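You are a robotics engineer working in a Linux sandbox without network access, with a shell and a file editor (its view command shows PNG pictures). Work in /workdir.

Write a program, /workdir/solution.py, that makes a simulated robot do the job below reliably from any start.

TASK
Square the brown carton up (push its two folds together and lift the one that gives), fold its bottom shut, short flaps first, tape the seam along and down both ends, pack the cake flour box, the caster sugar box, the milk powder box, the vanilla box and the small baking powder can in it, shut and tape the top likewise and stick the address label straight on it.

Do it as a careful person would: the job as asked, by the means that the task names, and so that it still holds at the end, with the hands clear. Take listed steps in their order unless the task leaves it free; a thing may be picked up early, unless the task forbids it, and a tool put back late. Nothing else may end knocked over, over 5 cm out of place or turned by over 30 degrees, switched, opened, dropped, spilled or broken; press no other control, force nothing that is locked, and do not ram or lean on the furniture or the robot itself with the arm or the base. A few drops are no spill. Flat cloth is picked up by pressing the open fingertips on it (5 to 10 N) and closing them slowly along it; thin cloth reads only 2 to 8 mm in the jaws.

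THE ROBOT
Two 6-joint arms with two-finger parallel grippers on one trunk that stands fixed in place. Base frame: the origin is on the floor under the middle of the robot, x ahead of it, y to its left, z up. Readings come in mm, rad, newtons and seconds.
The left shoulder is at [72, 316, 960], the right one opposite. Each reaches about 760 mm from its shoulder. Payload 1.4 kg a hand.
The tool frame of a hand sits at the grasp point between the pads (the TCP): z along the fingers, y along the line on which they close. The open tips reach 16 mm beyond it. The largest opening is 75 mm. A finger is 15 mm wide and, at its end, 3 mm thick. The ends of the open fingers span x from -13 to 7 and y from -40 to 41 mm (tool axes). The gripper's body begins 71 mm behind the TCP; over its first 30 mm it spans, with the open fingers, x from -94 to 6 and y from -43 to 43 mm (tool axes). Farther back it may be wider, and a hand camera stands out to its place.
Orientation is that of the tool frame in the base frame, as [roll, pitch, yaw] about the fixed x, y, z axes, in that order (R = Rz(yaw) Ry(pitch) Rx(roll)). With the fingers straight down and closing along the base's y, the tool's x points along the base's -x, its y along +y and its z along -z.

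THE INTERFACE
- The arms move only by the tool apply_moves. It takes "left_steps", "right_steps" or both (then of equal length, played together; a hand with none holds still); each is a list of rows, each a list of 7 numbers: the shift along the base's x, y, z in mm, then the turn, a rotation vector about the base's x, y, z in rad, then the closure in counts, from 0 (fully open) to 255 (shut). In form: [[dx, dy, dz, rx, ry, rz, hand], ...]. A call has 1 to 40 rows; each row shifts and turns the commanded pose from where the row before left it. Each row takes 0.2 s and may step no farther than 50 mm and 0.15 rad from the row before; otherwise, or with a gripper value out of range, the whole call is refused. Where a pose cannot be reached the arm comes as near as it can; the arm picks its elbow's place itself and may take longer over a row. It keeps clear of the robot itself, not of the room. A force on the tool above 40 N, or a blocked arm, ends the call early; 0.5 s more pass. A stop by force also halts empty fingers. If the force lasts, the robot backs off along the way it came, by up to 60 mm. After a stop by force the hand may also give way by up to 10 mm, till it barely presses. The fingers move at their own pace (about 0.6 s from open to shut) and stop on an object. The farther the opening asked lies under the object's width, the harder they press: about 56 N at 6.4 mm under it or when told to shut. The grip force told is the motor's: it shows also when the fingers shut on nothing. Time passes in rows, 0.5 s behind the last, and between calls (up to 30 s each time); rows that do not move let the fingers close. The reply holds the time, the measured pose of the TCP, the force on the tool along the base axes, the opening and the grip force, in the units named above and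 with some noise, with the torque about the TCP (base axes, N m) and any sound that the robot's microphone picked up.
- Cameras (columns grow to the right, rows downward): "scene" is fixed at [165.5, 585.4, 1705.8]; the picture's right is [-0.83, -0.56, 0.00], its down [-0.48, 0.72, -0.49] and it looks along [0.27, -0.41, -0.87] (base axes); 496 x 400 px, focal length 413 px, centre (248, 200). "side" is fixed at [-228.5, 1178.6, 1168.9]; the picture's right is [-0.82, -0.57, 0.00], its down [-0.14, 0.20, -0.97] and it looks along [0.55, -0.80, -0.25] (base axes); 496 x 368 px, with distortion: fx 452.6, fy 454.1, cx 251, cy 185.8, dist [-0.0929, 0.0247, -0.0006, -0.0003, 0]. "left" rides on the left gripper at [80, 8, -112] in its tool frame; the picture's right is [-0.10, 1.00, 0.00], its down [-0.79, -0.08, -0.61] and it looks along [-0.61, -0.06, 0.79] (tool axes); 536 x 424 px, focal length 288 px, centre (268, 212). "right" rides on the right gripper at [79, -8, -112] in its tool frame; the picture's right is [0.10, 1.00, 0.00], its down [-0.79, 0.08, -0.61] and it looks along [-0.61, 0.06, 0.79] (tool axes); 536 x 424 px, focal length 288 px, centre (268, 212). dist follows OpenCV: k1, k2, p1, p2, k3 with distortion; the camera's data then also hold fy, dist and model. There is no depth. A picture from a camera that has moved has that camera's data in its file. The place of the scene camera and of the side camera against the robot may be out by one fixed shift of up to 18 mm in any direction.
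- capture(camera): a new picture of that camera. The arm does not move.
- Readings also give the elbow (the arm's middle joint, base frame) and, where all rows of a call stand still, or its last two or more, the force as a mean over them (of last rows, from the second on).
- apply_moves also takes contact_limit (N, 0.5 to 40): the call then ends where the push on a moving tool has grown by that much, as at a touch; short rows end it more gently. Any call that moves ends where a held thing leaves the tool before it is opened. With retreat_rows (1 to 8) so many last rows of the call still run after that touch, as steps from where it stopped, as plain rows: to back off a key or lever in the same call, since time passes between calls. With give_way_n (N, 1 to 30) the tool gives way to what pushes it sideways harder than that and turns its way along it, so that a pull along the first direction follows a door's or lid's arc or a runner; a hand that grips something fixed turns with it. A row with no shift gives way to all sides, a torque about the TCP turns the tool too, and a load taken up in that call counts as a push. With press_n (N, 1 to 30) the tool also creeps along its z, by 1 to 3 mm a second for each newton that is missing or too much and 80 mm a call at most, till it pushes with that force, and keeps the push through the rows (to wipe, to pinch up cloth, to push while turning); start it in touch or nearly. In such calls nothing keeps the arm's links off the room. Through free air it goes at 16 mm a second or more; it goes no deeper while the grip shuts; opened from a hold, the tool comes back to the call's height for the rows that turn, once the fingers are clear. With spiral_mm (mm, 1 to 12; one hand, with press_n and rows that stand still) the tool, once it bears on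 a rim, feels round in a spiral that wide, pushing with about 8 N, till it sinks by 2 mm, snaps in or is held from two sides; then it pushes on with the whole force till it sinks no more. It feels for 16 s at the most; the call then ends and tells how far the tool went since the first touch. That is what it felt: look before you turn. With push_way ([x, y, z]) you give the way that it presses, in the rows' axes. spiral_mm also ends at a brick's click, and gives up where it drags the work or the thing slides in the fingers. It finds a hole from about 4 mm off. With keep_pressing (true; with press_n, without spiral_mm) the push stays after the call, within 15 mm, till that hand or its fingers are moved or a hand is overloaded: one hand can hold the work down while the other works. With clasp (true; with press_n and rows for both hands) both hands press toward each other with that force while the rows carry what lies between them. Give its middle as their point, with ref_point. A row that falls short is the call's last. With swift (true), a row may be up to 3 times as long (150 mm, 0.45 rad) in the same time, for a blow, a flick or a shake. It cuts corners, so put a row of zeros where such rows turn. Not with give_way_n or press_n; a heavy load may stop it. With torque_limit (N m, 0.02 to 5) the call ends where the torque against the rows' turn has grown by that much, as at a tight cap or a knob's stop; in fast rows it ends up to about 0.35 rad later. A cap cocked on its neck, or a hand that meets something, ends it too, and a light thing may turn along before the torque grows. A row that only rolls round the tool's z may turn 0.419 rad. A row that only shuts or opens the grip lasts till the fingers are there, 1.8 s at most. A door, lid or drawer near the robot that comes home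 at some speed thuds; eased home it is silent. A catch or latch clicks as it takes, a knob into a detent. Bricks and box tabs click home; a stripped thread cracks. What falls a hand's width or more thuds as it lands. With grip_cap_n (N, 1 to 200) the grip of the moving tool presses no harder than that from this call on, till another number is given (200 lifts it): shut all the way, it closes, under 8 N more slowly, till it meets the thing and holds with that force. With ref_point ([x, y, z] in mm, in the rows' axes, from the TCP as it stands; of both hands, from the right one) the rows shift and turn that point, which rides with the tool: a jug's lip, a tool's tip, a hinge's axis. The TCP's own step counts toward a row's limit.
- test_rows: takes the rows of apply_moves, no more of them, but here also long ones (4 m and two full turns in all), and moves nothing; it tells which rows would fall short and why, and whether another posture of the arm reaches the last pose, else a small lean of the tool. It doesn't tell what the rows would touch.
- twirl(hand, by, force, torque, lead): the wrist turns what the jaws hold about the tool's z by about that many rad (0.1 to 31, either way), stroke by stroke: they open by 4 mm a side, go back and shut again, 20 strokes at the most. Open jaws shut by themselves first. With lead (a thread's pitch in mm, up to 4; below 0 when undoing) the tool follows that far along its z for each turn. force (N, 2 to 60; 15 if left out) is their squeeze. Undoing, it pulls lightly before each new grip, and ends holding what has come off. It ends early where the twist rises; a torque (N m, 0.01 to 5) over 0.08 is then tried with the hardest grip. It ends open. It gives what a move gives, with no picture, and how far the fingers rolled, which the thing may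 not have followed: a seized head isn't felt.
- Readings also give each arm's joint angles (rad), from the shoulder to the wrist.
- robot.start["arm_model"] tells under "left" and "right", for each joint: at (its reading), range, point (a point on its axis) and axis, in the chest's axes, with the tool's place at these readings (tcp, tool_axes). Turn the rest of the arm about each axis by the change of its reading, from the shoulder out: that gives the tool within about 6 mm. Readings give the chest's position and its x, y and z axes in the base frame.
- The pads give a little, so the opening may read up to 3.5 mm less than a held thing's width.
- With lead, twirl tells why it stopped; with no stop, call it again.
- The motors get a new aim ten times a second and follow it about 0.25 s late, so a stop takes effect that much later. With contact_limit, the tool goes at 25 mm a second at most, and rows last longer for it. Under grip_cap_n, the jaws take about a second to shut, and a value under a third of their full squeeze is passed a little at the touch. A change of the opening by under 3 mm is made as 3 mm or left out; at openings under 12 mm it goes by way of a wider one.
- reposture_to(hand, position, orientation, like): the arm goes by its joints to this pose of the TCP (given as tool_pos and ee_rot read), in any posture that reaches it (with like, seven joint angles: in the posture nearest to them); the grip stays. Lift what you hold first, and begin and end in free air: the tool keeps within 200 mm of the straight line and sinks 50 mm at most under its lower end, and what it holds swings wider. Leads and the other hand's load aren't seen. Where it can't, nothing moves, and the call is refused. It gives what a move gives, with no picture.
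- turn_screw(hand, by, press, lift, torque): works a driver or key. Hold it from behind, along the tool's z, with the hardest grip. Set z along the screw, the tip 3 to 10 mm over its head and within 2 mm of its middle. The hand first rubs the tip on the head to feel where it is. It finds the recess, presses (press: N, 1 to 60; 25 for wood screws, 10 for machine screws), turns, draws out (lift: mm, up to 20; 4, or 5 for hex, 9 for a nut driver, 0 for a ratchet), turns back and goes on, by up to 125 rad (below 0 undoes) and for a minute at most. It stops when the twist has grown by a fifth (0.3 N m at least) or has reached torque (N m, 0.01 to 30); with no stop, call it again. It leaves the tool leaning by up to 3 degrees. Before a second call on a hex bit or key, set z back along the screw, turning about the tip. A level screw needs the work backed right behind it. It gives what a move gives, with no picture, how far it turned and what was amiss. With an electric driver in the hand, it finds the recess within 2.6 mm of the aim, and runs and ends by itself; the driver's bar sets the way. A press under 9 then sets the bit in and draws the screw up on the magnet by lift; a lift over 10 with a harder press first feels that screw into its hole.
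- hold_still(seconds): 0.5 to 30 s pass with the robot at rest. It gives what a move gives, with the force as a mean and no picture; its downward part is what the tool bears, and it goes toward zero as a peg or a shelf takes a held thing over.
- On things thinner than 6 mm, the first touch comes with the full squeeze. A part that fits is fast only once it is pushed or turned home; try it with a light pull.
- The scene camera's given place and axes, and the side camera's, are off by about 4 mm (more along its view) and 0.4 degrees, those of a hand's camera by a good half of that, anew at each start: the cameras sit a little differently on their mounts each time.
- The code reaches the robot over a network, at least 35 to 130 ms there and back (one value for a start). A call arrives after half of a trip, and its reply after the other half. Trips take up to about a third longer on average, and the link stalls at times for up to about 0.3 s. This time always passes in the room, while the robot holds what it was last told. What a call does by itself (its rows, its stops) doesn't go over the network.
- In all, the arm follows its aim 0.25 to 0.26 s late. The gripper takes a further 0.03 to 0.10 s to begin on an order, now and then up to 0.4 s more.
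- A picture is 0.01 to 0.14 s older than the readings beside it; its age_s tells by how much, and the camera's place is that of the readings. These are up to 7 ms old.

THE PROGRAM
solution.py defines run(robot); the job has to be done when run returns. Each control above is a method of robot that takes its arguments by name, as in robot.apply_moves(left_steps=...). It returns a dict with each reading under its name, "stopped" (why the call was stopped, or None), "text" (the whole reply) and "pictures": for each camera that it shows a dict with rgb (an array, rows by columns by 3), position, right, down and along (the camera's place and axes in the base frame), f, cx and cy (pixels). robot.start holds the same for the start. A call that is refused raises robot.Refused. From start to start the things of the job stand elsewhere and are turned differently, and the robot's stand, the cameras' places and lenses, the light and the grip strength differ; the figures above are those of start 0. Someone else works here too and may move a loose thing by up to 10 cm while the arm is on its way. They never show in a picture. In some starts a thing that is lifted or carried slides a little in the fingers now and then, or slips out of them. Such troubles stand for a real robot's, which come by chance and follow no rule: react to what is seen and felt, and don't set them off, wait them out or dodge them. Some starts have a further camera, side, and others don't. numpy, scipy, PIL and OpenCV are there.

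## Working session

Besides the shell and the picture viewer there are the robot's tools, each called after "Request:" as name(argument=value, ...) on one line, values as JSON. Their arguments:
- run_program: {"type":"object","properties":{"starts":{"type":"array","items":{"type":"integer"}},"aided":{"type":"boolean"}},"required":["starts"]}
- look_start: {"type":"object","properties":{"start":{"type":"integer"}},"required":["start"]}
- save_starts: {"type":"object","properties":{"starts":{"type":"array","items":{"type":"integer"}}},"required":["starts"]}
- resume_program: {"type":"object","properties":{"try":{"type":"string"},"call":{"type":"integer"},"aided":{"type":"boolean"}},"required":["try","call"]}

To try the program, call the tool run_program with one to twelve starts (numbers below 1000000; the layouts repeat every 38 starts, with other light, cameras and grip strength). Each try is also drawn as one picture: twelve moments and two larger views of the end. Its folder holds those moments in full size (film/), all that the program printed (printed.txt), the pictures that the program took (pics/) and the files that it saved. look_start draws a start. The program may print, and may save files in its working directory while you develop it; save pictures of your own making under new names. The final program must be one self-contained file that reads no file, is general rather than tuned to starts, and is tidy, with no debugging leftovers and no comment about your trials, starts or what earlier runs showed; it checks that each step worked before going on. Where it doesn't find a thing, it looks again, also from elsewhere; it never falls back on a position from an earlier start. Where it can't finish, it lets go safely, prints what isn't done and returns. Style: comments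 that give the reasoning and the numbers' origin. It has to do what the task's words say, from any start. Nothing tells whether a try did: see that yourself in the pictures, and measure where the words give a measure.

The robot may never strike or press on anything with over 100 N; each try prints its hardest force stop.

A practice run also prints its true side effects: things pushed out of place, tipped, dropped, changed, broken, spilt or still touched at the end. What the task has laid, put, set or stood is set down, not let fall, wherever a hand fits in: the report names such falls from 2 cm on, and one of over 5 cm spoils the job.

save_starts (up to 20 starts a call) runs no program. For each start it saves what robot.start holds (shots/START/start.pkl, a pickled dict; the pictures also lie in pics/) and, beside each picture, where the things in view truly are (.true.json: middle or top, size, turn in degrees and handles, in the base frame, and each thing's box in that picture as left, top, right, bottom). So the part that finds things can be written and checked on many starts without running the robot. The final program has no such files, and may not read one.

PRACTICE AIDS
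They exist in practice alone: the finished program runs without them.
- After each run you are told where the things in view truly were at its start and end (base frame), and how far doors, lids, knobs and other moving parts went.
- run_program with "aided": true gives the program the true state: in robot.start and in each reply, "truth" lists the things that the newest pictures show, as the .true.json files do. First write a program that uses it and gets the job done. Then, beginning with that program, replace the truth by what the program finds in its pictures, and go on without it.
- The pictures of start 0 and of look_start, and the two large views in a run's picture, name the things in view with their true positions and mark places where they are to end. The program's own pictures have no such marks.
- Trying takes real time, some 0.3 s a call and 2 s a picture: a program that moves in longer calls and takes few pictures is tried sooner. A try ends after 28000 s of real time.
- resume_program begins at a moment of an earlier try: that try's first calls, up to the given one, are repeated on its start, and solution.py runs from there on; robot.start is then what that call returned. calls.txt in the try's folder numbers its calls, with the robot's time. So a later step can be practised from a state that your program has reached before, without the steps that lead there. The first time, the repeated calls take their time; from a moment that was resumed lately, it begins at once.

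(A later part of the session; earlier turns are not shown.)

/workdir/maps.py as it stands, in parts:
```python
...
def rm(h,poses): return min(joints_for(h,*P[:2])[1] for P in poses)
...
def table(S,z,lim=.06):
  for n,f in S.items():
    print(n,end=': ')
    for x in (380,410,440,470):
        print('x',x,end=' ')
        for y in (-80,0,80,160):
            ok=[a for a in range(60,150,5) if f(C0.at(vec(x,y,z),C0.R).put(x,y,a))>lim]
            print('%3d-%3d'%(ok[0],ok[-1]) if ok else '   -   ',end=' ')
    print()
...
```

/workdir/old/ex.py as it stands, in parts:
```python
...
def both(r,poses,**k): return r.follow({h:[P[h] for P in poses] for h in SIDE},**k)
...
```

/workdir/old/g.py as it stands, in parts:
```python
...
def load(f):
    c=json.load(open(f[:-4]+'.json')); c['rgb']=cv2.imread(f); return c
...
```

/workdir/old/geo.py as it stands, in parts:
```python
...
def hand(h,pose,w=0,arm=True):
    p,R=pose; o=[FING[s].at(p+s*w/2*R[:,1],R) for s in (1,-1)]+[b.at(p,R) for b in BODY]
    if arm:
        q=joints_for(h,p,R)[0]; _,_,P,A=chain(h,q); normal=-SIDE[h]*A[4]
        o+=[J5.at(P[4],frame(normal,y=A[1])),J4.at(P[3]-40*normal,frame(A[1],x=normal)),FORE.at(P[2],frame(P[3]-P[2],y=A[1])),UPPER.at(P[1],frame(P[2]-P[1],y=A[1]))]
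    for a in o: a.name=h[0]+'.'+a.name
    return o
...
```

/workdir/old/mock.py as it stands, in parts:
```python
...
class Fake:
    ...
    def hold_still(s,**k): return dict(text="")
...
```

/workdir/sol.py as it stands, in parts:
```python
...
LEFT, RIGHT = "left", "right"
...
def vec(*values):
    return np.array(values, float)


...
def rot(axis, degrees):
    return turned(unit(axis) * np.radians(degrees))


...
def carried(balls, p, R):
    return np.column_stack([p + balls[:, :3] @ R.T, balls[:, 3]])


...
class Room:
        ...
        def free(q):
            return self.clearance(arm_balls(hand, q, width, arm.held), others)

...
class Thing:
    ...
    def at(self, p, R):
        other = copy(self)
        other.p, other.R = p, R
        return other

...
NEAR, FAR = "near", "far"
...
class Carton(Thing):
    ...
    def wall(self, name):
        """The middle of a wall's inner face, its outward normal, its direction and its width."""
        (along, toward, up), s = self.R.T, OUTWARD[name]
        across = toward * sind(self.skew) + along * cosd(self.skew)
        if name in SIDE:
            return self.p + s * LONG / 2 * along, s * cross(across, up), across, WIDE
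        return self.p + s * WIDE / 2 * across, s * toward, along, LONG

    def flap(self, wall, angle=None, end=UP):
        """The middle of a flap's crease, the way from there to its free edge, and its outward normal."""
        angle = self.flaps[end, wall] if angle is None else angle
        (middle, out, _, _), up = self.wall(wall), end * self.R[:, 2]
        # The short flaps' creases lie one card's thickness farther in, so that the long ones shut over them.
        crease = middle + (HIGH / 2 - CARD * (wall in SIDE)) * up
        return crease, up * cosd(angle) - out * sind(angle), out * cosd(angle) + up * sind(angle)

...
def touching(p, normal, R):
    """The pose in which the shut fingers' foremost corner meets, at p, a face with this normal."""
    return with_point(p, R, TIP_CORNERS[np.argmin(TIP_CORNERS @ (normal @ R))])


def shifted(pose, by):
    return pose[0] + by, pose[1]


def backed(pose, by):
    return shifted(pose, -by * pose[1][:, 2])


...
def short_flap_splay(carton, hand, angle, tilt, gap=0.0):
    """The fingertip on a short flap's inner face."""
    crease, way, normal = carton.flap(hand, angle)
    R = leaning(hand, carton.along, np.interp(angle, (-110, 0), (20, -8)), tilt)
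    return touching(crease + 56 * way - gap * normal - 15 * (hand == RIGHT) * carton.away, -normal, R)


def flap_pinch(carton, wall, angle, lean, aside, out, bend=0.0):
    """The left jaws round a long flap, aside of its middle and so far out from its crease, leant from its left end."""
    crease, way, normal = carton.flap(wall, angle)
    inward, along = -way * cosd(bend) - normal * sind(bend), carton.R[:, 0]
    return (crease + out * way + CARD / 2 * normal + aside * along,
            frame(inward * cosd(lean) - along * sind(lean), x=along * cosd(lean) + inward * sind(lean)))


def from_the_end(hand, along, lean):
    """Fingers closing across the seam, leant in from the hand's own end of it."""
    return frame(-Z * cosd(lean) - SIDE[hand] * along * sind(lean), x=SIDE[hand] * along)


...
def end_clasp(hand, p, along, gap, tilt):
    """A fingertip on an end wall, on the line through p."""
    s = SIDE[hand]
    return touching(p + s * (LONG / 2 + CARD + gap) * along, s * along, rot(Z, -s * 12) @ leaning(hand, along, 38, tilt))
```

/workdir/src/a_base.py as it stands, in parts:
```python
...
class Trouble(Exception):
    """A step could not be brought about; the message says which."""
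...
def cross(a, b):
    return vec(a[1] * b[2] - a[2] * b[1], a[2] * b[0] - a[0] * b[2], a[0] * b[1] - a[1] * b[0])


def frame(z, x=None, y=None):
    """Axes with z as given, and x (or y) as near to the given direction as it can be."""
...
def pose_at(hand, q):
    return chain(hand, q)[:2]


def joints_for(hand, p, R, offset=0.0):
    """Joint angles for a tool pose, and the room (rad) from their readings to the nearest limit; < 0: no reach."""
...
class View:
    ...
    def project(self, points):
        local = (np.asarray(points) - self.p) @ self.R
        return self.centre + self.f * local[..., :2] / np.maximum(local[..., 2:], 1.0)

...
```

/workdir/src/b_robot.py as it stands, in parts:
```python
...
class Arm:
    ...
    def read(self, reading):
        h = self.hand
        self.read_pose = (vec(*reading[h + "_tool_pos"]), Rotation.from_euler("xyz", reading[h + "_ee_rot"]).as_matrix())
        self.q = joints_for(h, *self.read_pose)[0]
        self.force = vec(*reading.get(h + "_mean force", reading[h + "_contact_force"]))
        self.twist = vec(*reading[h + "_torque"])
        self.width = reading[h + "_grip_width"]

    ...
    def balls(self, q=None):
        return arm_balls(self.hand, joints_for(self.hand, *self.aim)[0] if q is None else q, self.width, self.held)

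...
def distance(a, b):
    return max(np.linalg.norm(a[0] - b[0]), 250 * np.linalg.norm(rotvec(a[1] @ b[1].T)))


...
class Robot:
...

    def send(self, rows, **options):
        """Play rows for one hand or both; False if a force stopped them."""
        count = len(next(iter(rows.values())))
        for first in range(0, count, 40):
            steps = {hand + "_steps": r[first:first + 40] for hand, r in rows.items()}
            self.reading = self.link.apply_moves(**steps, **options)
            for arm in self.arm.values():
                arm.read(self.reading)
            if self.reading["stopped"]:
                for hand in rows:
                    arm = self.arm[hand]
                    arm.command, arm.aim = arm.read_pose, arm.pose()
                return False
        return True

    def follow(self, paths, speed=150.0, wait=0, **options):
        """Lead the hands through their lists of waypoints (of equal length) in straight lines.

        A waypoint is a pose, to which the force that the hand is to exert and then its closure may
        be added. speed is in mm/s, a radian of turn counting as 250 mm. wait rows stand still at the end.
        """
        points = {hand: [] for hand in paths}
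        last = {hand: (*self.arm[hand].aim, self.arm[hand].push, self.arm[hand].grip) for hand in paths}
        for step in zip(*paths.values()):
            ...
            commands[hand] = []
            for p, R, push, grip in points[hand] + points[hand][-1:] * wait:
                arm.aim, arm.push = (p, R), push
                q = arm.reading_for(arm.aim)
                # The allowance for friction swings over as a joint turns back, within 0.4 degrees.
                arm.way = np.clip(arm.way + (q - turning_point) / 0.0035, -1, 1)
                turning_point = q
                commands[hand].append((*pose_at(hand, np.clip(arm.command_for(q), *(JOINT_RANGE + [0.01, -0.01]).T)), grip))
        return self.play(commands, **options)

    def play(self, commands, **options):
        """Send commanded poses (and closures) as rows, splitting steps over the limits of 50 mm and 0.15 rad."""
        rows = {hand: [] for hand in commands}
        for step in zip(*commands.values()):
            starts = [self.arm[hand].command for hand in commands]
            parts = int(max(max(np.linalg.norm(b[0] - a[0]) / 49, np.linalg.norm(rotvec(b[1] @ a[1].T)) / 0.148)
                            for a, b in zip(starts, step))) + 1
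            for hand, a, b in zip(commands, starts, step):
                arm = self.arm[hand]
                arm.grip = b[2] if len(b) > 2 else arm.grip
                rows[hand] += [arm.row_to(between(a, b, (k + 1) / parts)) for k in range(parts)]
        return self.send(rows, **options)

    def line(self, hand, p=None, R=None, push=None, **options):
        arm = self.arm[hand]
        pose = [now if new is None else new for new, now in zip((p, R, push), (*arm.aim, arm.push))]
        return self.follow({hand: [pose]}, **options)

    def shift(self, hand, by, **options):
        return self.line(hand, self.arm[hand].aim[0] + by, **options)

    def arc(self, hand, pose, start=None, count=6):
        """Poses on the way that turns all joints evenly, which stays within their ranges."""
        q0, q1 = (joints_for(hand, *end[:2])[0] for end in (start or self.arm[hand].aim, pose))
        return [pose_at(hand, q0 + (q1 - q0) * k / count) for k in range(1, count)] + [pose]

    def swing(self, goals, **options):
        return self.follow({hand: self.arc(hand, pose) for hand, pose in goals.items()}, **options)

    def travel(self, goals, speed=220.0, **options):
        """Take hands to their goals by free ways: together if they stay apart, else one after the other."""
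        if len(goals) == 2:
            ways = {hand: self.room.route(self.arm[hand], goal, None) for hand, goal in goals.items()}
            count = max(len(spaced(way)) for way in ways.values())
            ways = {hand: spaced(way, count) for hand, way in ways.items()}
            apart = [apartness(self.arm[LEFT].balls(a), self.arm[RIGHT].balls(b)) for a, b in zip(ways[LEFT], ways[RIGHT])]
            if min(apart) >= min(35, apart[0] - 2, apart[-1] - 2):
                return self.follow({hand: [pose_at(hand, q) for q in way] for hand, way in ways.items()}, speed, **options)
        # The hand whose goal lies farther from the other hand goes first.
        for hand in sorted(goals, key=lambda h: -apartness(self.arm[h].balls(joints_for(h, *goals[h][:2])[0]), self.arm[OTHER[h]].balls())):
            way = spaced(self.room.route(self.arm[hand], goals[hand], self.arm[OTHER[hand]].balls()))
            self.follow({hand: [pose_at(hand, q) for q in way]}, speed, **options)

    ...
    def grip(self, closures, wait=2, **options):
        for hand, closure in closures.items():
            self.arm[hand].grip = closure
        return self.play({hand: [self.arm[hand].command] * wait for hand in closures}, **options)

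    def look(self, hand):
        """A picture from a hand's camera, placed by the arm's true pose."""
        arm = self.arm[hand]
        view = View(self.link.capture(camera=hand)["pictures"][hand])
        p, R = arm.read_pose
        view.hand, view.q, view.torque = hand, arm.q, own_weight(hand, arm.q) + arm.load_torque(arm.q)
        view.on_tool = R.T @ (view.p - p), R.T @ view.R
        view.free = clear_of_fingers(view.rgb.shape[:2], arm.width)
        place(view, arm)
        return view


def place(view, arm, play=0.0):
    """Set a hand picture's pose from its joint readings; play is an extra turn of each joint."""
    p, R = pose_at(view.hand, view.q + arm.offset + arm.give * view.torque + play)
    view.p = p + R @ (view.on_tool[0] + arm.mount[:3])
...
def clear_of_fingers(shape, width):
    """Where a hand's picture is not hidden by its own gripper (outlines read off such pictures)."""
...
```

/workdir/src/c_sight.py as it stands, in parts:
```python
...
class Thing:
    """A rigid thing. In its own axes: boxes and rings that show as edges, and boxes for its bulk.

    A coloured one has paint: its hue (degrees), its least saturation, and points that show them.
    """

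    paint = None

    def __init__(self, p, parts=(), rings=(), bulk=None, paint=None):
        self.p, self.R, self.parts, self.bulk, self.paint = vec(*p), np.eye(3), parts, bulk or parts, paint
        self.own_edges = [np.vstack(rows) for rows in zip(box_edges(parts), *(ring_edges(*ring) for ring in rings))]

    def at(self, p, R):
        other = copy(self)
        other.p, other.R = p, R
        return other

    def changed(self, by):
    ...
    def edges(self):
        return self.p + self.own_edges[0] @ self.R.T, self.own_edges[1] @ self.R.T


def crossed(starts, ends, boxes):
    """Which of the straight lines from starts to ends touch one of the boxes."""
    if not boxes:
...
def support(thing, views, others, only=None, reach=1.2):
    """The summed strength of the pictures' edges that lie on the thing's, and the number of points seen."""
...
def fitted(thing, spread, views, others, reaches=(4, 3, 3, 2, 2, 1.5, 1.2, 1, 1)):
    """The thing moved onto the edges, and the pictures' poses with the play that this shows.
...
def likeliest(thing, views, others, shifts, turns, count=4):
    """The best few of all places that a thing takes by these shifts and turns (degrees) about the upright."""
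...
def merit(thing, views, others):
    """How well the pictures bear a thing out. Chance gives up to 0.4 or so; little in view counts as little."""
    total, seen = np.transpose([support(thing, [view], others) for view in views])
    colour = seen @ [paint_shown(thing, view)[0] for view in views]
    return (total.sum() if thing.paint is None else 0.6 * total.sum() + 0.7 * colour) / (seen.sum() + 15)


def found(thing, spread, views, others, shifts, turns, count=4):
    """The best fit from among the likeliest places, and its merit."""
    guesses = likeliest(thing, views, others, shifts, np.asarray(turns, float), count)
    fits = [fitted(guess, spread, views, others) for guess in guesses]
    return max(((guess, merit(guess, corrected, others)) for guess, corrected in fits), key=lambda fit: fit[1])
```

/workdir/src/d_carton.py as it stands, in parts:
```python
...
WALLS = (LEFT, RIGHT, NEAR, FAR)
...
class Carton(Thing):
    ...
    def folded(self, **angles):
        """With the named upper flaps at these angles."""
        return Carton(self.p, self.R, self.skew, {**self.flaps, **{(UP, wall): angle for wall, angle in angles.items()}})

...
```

```bash
cd /workdir && sed -i "s/print(n,end=': ')/print('%8s'%n,end=': ')/" maps.py && python3 maps.py
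```

```text
z 865.5
  shortL: x 380  60-145  60-145  60-145  60-145 x 410  60-145  60-145  60-145  60-145 x 440  65-145  60-145  60-145  65-145 x 470  90-135  60-145  60-145  65-145 
  shortR: x 380  60-135  60-145  60-135  60-100 x 410  60-135  60-140  60-125    -    x 440  60-130  60-130  60-115    -    x 470  60-125  60-120  60- 90    -    
    near: x 380  90-135 100-125 115-130 130-135 x 410  90-145 100-130 115-135 130-140 x 440  90-145 105-140 115-140 130-145 x 470  95-145 105-145 115-145 125-145 
     far: x 380  80-145  90-145 105-115    -    x 410  80-145  90-145 105-125 120-125 x 440  85-145  90-145 100-145 115-135 x 470  90-145  95-145 105-145 115-145 
 flatten: x 380  85-135  90-145 100-145 110-145 x 410  85-135  90-145 100-145 110-145 x 440  90-135  95-145 105-145 110-145 x 470  90-130  95-145 105-145 115-145 
 astride: x 380  75-145  75-145  80-145  90-145 x 410  80-145  80-145  85-145  90-145 x 440  85-145  85-145  85-145  95-145 x 470  95-145  90-145  90-145 100-145 
   strip: x 380  90-145  90-145  85-145 100-145 x 410  85-145  85-145  80-145 105-145 x 440  80-145  80-145  85-145 105-145 x 470  75-145  65-145  90-145 110-145 
   holdR: x 380  95-130 105-130 115-115    -    x 410  95-120 105-120    -       -    x 440  95-115 100-110    -       -    x 470  90-110 100-100    -       -    
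z 794
  shortL: x 380  60-145  60-145  60-145  60-145 x 410  60-145  60-145  60-145  60-145 x 440  60-145  60-145  60-145  60-145 x 470  70-145  60-145  60-145  60-145 
  shortR: x 380  60-145  60-145  60-145  60-120 x 410  60-140  60-145  60-135  60-100 x 440  60-135  60-140  60-125    -    x 470  60-130  60-130  60-110    -    
    near: x 380  90-105 100-105 105-105    -    x 410  90-110 100-110 105-115 120-120 x 440  90-115 105-115 105-120    -    x 470  95-125 105-120 115-125 125-130 
     far: x 380  75-100  90-100 105-105    -    x 410  80-145  90-105 105-110 120-120 x 440  85-145  90-110 100-115 115-120 x 470  85-145  90-120 100-120 115-125 
 flatten: x 380  85-145  90-145 100-145 110-145 x 410  85-145  90-145 100-145 110-145 x 440  90-145  95-145 105-145 110-145 x 470  90-145  95-145 105-145 115-145 
 astride: x 380  60-145  60-145  65-145  70-145 x 410  65-145  65-145  70-145  75-145 x 440  75-145  70-145  75-145  80-145 x 470  85-145  75-145  80-145  85-145 
   strip: x 380 110-145 115-145 115-145 110-145 x 410 105-145 110-145 110-145 105-145 x 440 100-145 105-145 105-145 100-145 x 470  95-145 100-145  95-145 105-145 
   holdR: x 380  95-145 105-145 115-130    -    x 410  95-135 105-135 110-120    -    x 440  95-130 100-125 110-110    -    x 470  90-125 100-115    -       -    
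```

```bash
cd /workdir && cat > maps2.py <<'E'
from maps import *
S={}
S['overL']=lambda c:max(rm(LEFT,[end_clasp(LEFT,c.p*[1,1,0]+z*Z,c.along,g,t) for z in (823,841,910) for g in (0,24)]) for t in (10,20,34))
S['overR']=lambda c:max(rm(RIGHT,[end_clasp(RIGHT,c.p*[1,1,0]+z*Z,c.along,g,t) for z in (823,841,910) for g in (0,24)]) for t in (20,34,45))
def sp(c,h,w):
    n=-c.wall(w)[1]; R=rot(cross(Z,n),-10)@from_the_end(h,c.along,33)
    return [shifted(touching(c.flap(w,a)[0]+52*c.flap(w,a)[1],n,R),z*Z) for a,z in ((0,45),(-22,0))]
S['spreadL']=lambda c:rm(LEFT,sp(c,LEFT,FAR))
S['spreadR']=lambda c:rm(RIGHT,sp(c,RIGHT,NEAR))
S['splayL']=lambda c:max(rm(LEFT,[shifted(short_flap_splay(c,LEFT,0,t,24),50*Z),short_flap_splay(c,LEFT,-62,t)]) for t in (12,24))
S['splayR']=lambda c:max(rm(RIGHT,[shifted(short_flap_splay(c,RIGHT,0,t,24),50*Z),short_flap_splay(c,RIGHT,-62,t)]) for t in (14,26,38))
def pk(c,size,s,y,z,lean,pitch):
    Q=rot(c.along,-np.sign(y)*lean); B=Q@c.R; mid=c.p*[1,1,0]+s*c.along+y*c.away+(747+z+size[2]/2)*Z
    T=rot(Y,-pitch)@frame(-Z,x=X); p,R=mid+B@vec(0,0,size[2]/2-1),B@T
    return [(p+k*B[:,2],R) for k in (0,185-z)]
for n,a in {'flour':((110,55,40),-45,36,0),'sugar':((90,50,35),-35,-37,0),'milk':((70,45,30),59,-40,0),'van':((75,30,28),60,40,0),'can':((50,50,40),-10,38,40)}.items():
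    S[n]=lambda c,a=a:rm(LEFT,pk(c,*a,12,-25))
table(S,794)
S={}
def st(c,lean=34): return rm(LEFT,[flap_pinch(c,FAR,0,lean,-20,59),flap_pinch(c.at(c.p+22*Z,c.R),FAR,0,lean,-20,59),backed(flap_pinch(c,FAR,0,lean,-20,59),55)])
S['stand34']=st; S['stand45']=lambda c:st(c,45)
table(S,865.5)
E
python3 maps2.py
```

```text
   overL: x 380  60-145  60-145  60-145  65-145 x 410  60-145  60-145  60-145  70-145 x 440  60-145  60-145  65-145  75-145 x 470  65-145  65-145  70-145  75-145 
   overR: x 380  60-125  60-135  60-135  60-130 x 410  60-125  60-130  60-130  60-125 x 440  60-120  60-125  60-125  60-125 x 470  60-115  60-120  60-120  60-120 
 spreadL: x 380 105-145  90-145  85-145  90-145 x 410 115-145 100-145  95-145 100-145 x 440 125-145 110-145 105-145 105-145 x 470 135-145 120-145 115-145 115-145 
 spreadR: x 380  60-125  60-135  60-145  60-145 x 410  60-125  60-135  60-145  60-140 x 440  60-125  60-135  60-140  60-130 x 470  60-120  60-130  60-135  70-115 
  splayL: x 380  60-110  60-130  60-145  60-145 x 410  60-105  60-125  60-145  60-145 x 440  60-100  60-125  60-140  60-145 x 470    -     60-120  60-140  60-145 
  splayR: x 380  60-145  60-145  70-145  85-145 x 410  60-145  60-145  70-145  90-145 x 440  60-145  60-145  70-145  90-140 x 470  60-145  60-145  70-140 105-130 
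   flour: x 380  60-105  60-145  60-145  60-145 x 410  60- 75  60-145  60-145  60-145 x 440    -     60-130  60-145  60-145 x 470    -     60-105  60-145  60-145 
   sugar: x 380 140-145  95-145  80-145  80-145 x 410    -    115-145  90-145  90-145 x 440    -    140-145 105-145 100-145 x 470    -       -    130-145 110-145 
    milk: x 380  90-145  80-145  85-145  90-145 x 410  95-145  90-145  90-145  95-145 x 440 110-145  95-145  95-145 100-145 x 470 120-145 105-145 100-145 105-145 
     van: x 380  60-145  60-145  60-145  65-145 x 410  60-145  60-145  60-145  65-145 x 440  65-145  60-145  60-145  65-145 x 470  75-145  60-145  60-145  65-145 
     can: x 380  60-140  60-145  60-145  60-145 x 410  60-125  60-145  60-145  60-145 x 440    -     60-145  60-145  60-145 x 470    -     60-145  60-145  60-145 
 stand34: x 380 120-145  95-145  90-145  95-145 x 410 135-145 110-145  95-145 100-145 x 440    -    125-145 110-145 105-145 x 470    -    140-145 125-145 120-145 
 stand45: x 380  95-145  85-145  80-145  90-145 x 410 105-145  95-145  90-145  95-145 x 440 120-145 105-145  95-145 100-145 x 470 130-145 115-145 105-145 105-145 
```

```bash
cd /workdir && cat runs/*/log.txt | grep '^   !' | sed -E 's/^   ! [0-9]+ //; s/-?[0-9]+(\.[0-9]+)?/N/g' | cut -c1-230 | sort | uniq -c | sort -rn | head -30; grep -h -i "refus" runs/*/printed.txt | cut -c1-250 | sort | uniq | head; python3 -c "
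import pickle; s=pickle.load(open('shots/0/start.pkl','rb')); print(list(s.keys()))"
```

```text
     46 apply_moves stops so far: N, the hardest at N N
     37 apply_moves heard: rip
     11 apply_moves heard: snap
      9 apply_moves right hand out of reach, approached as far as the arm can: row N (row N: the arm would meet the robot's body; short by N mm and N rad) | stops so far: N, the hardest at N N
      8 apply_moves heard: rip, rip
      3 apply_moves stops so far: N, the hardest at N N | stopped in row N (right hand): the force on the tool passed its limit at N N (the readings are from after the stop); the commanded pose is now the measured one
      3 apply_moves right hand out of reach, approached as far as the arm can: row N (row N: the arm would meet the other arm; short by N mm and N rad)
      2 apply_moves right hand out of reach, approached as far as the arm can: row N (row N: the arm would meet the robot's body; short by N mm and N rad) | stops so far: N
      2 apply_moves heard: snap, rip
      1 hold_still stops so far: N, the hardest at N N
      1 apply_moves the left forearm leant on something, up to N N
      1 apply_moves stops so far: N, the hardest at N N | stopped in row N (left hand): the force on the tool passed its limit at N N (the readings are from after the stop); the commanded pose is now the measured one
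      1 apply_moves stops so far: N | stopped in row N (right hand): the arm was blocked (hand on something outside); the commanded pose is now the measured one
      1 apply_moves stopped in row N (left hand): the held thing left the tool; the commanded pose is now the measured one
      1 apply_moves right hand out of reach, approached as far as the arm can: row N (row N: the arm would meet the other arm; short by N mm and N rad) | the left forearm leant on something, up to N N | heard: rip
      1 apply_moves right hand out of reach, approached as far as the arm can: row N (row N: joint N at its end (N is at the shoulder); short by N mm and N rad) | stops so far: N, the hardest at N N
      1 apply_moves right hand out of reach, approached as far as the arm can: row N (row N: joint N at its end (N is at the shoulder); short by N mm and N rad)
      1 apply_moves left hand out of reach, approached as far as the arm can: row N (row N: the arm would meet the robot's body; short by N mm and N rad)
      1 apply_moves left hand out of reach, approached as far as the arm can: row N (row N: the arm would meet the other arm; short by N mm and N rad)
      1 apply_moves heard: rip, rip, rip
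['Refused', 'start']
['stopped', 'text', 'clock', 'left_tool_pos', 'left_ee_rot', 'left_contact_force', 'left_torque', 'left_grip_width', 'left_grip_force', 'left_joint angles', 'left_elbow', 'right_tool_pos', 'right_ee_rot', 'right_contact_force', 'right_torque', 'right_grip_width', 'right_grip_force', 'right_joint angles', 'right_elbow', 'chest position', 'chest axes', 'pictures', 'arm_model']
```

```bash
cd /workdir && python3 - <<'E'
s=open('src/b_robot.py').read()
old=s[s.index('    def send(self, rows'):s.index('    def follow(self')]
new='''    def send(self, rows, **options):
        """Play rows for one hand or both."""
        for first in range(0, len(next(iter(rows.values()))), 40):
            self.reading = self.link.apply_moves(**{hand + "_steps": r[first:first + 40] for hand, r in rows.items()}, **options)
            for arm in self.arm.values():
                arm.read(self.reading)
            if self.reading["stopped"] or "out of reach" in self.reading["text"]:
                for arm in map(self.arm.get, rows):
                    arm.command, arm.aim = arm.read_pose, arm.pose()
                raise Trouble(self.reading["stopped"] or "a move fell short")

'''
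s=s.replace(old,new)
s=s.replace("        return self.play(commands, **options)","        self.play(commands, **options)").replace("        return self.send(rows, **options)","        self.send(rows, **options)")
s=s.replace('''    def line(self, hand, p=None, R=None, push=None, **options):
        arm = self.arm[hand]
        pose = [now if new is None else new for new, now in zip((p, R, push), (*arm.aim, arm.push))]
        return self.follow({hand: [pose]}, **options)

    def shift(self, hand, by, **options):
        return self.line(hand, self.arm[hand].aim[0] + by, **options)
''','''    def lead(self, hand, *waypoints, **options):
        self.follow({hand: waypoints}, **options)

    def lead_both(self, *stages, **options):
        """Each stage holds a waypoint for either hand."""
        self.follow({hand: [stage[hand] for stage in stages] for hand in SIDE}, **options)

    def shift(self, hand, by, **options):
        self.lead(hand, shifted(self.arm[hand].aim, by), **options)
''')
s=s[:s.index('    def arc(self')]+'''    def swing(self, goals, **options):
        """Turn all joints evenly to the goals, which keeps them within their ranges."""
        ways = {hand: np.linspace(*(joints_for(hand, *end)[0] for end in (self.arm[hand].aim, goal)), 7)[1:] for hand, goal in goals.items()}
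        self.follow({hand: [pose_at(hand, q) for q in way] for hand, way in ways.items()}, **options)

'''+s[s.index('    def travel(self'):]
s=s.replace('''        """Take hands to their goals by free ways: together if they stay apart, else one after the other."""
''','''        """Take hands to their goals by free ways: together if they stay apart, else one after the other."""
        goals = {hand: goal for hand, goal in goals.items() if distance(goal, self.arm[hand].aim) > 0.5}
''')
s=s.replace("        return self.play({hand: [self.arm[hand].command] * wait for hand in closures}, **options)","        self.play({hand: [self.arm[hand].command] * wait for hand in closures}, **options)\n\n    def pause(self, seconds):\n        self.link.hold_still(seconds=seconds)")
s=s.replace('''        view.free = clear_of_fingers(view.rgb.shape[:2], arm.width)
        place(view, arm)
        return view
''','''        place(view, arm)
        other = self.arm[OTHER[hand]]
        view.free = clear_of_fingers(view.rgb.shape[:2], arm.width) & clear_of(view, other.balls() + [0, 0, 0, 14])
        if arm.held is not None:
            view.free &= clear_of(view, carried(arm.held, *arm.pose()))
        return view
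''')
s+='''

def clear_of(view, balls):
    hidden = np.zeros(view.free.shape, np.uint8)
    for pixel, depth, radius in zip(view.project(balls[:, :3]), (balls[:, :3] - view.p) @ view.R[:, 2], balls[:, 3]):
        if depth > radius + 20:
            cv2.circle(hidden, np.int32(pixel).tolist(), int(1.15 * view.f * radius / depth), 1, -1)
    return hidden == 0
'''
open('src/b_robot.py','w').write(s)

s=open('src/c_sight.py').read()
s=s.replace('''    paint = None

    def __init__''','''    paint = None
    spread = (10, 10, 0, 0, 0, 6)    # how far a first guess of its figures (see changed) may be off

    def __init__''')
s=s.replace('''        return self.p + self.own_edges[0] @ self.R.T, self.own_edges[1] @ self.R.T
''','''        return self.p + self.own_edges[0] @ self.R.T, self.own_edges[1] @ self.R.T

    def matched(self, views, others):
        return fitted(self, self.spread, views, others)
''')
s=s[:s.index('def found(')]+'''def found(thing, views, others, shifts, turns, count=3):
    """The best fit from among the likeliest places, and its merit."""
    fits = [guess.matched(views, others) for guess in likeliest(thing, views, others, shifts, np.asarray(turns, float), count)]
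    return max(((guess, merit(guess, corrected, others)) for guess, corrected in fits), key=lambda fit: fit[1])
'''
open('src/c_sight.py','w').write(s)

s=open('src/d_carton.py').read()
s+='''
    def matched(self, views, others):
        """Flaps spring back by amounts that differ, so each upper one is tried at all angles near its expected one."""
        carton, corrected = fitted(self, (8, 8, 2, 0, 0, 4), views, others, (4, 3, 2))
        for k, wall in enumerate(WALLS):
            def score(angle):
                total, seen = support(carton.folded(**{wall: angle}), corrected, others, range(12 * k, 12 * k + 12), 2.0)
                return total - 0.3 * seen
            carton = carton.folded(**{wall: max(np.arange(-44, 105, 4.0), key=score)})
        return fitted(carton, (5, 5, 2, 0.7, 0.7, 3, 4, 4, 4, 4, 4, 2, 2, 2, 2), views, others, (3, 2, 2, 1.5, 1.2, 1))
'''
open('src/d_carton.py','w').write(s)
E
grep -n "SLIDES\|UNLEVELLED" src/*.py
```

```text
src/c_calib.py:147:        free = np.array(SLIDES) > 0
src/e_things.py:5:SLIDES = (10, 10, 0, 0, 0, 6)          # spreads for a thing that stands on a known level
src/e_things.py:6:UNLEVELLED = (10, 10, 4, 0, 0, 6)      # the same while the cameras' heights are in doubt
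```

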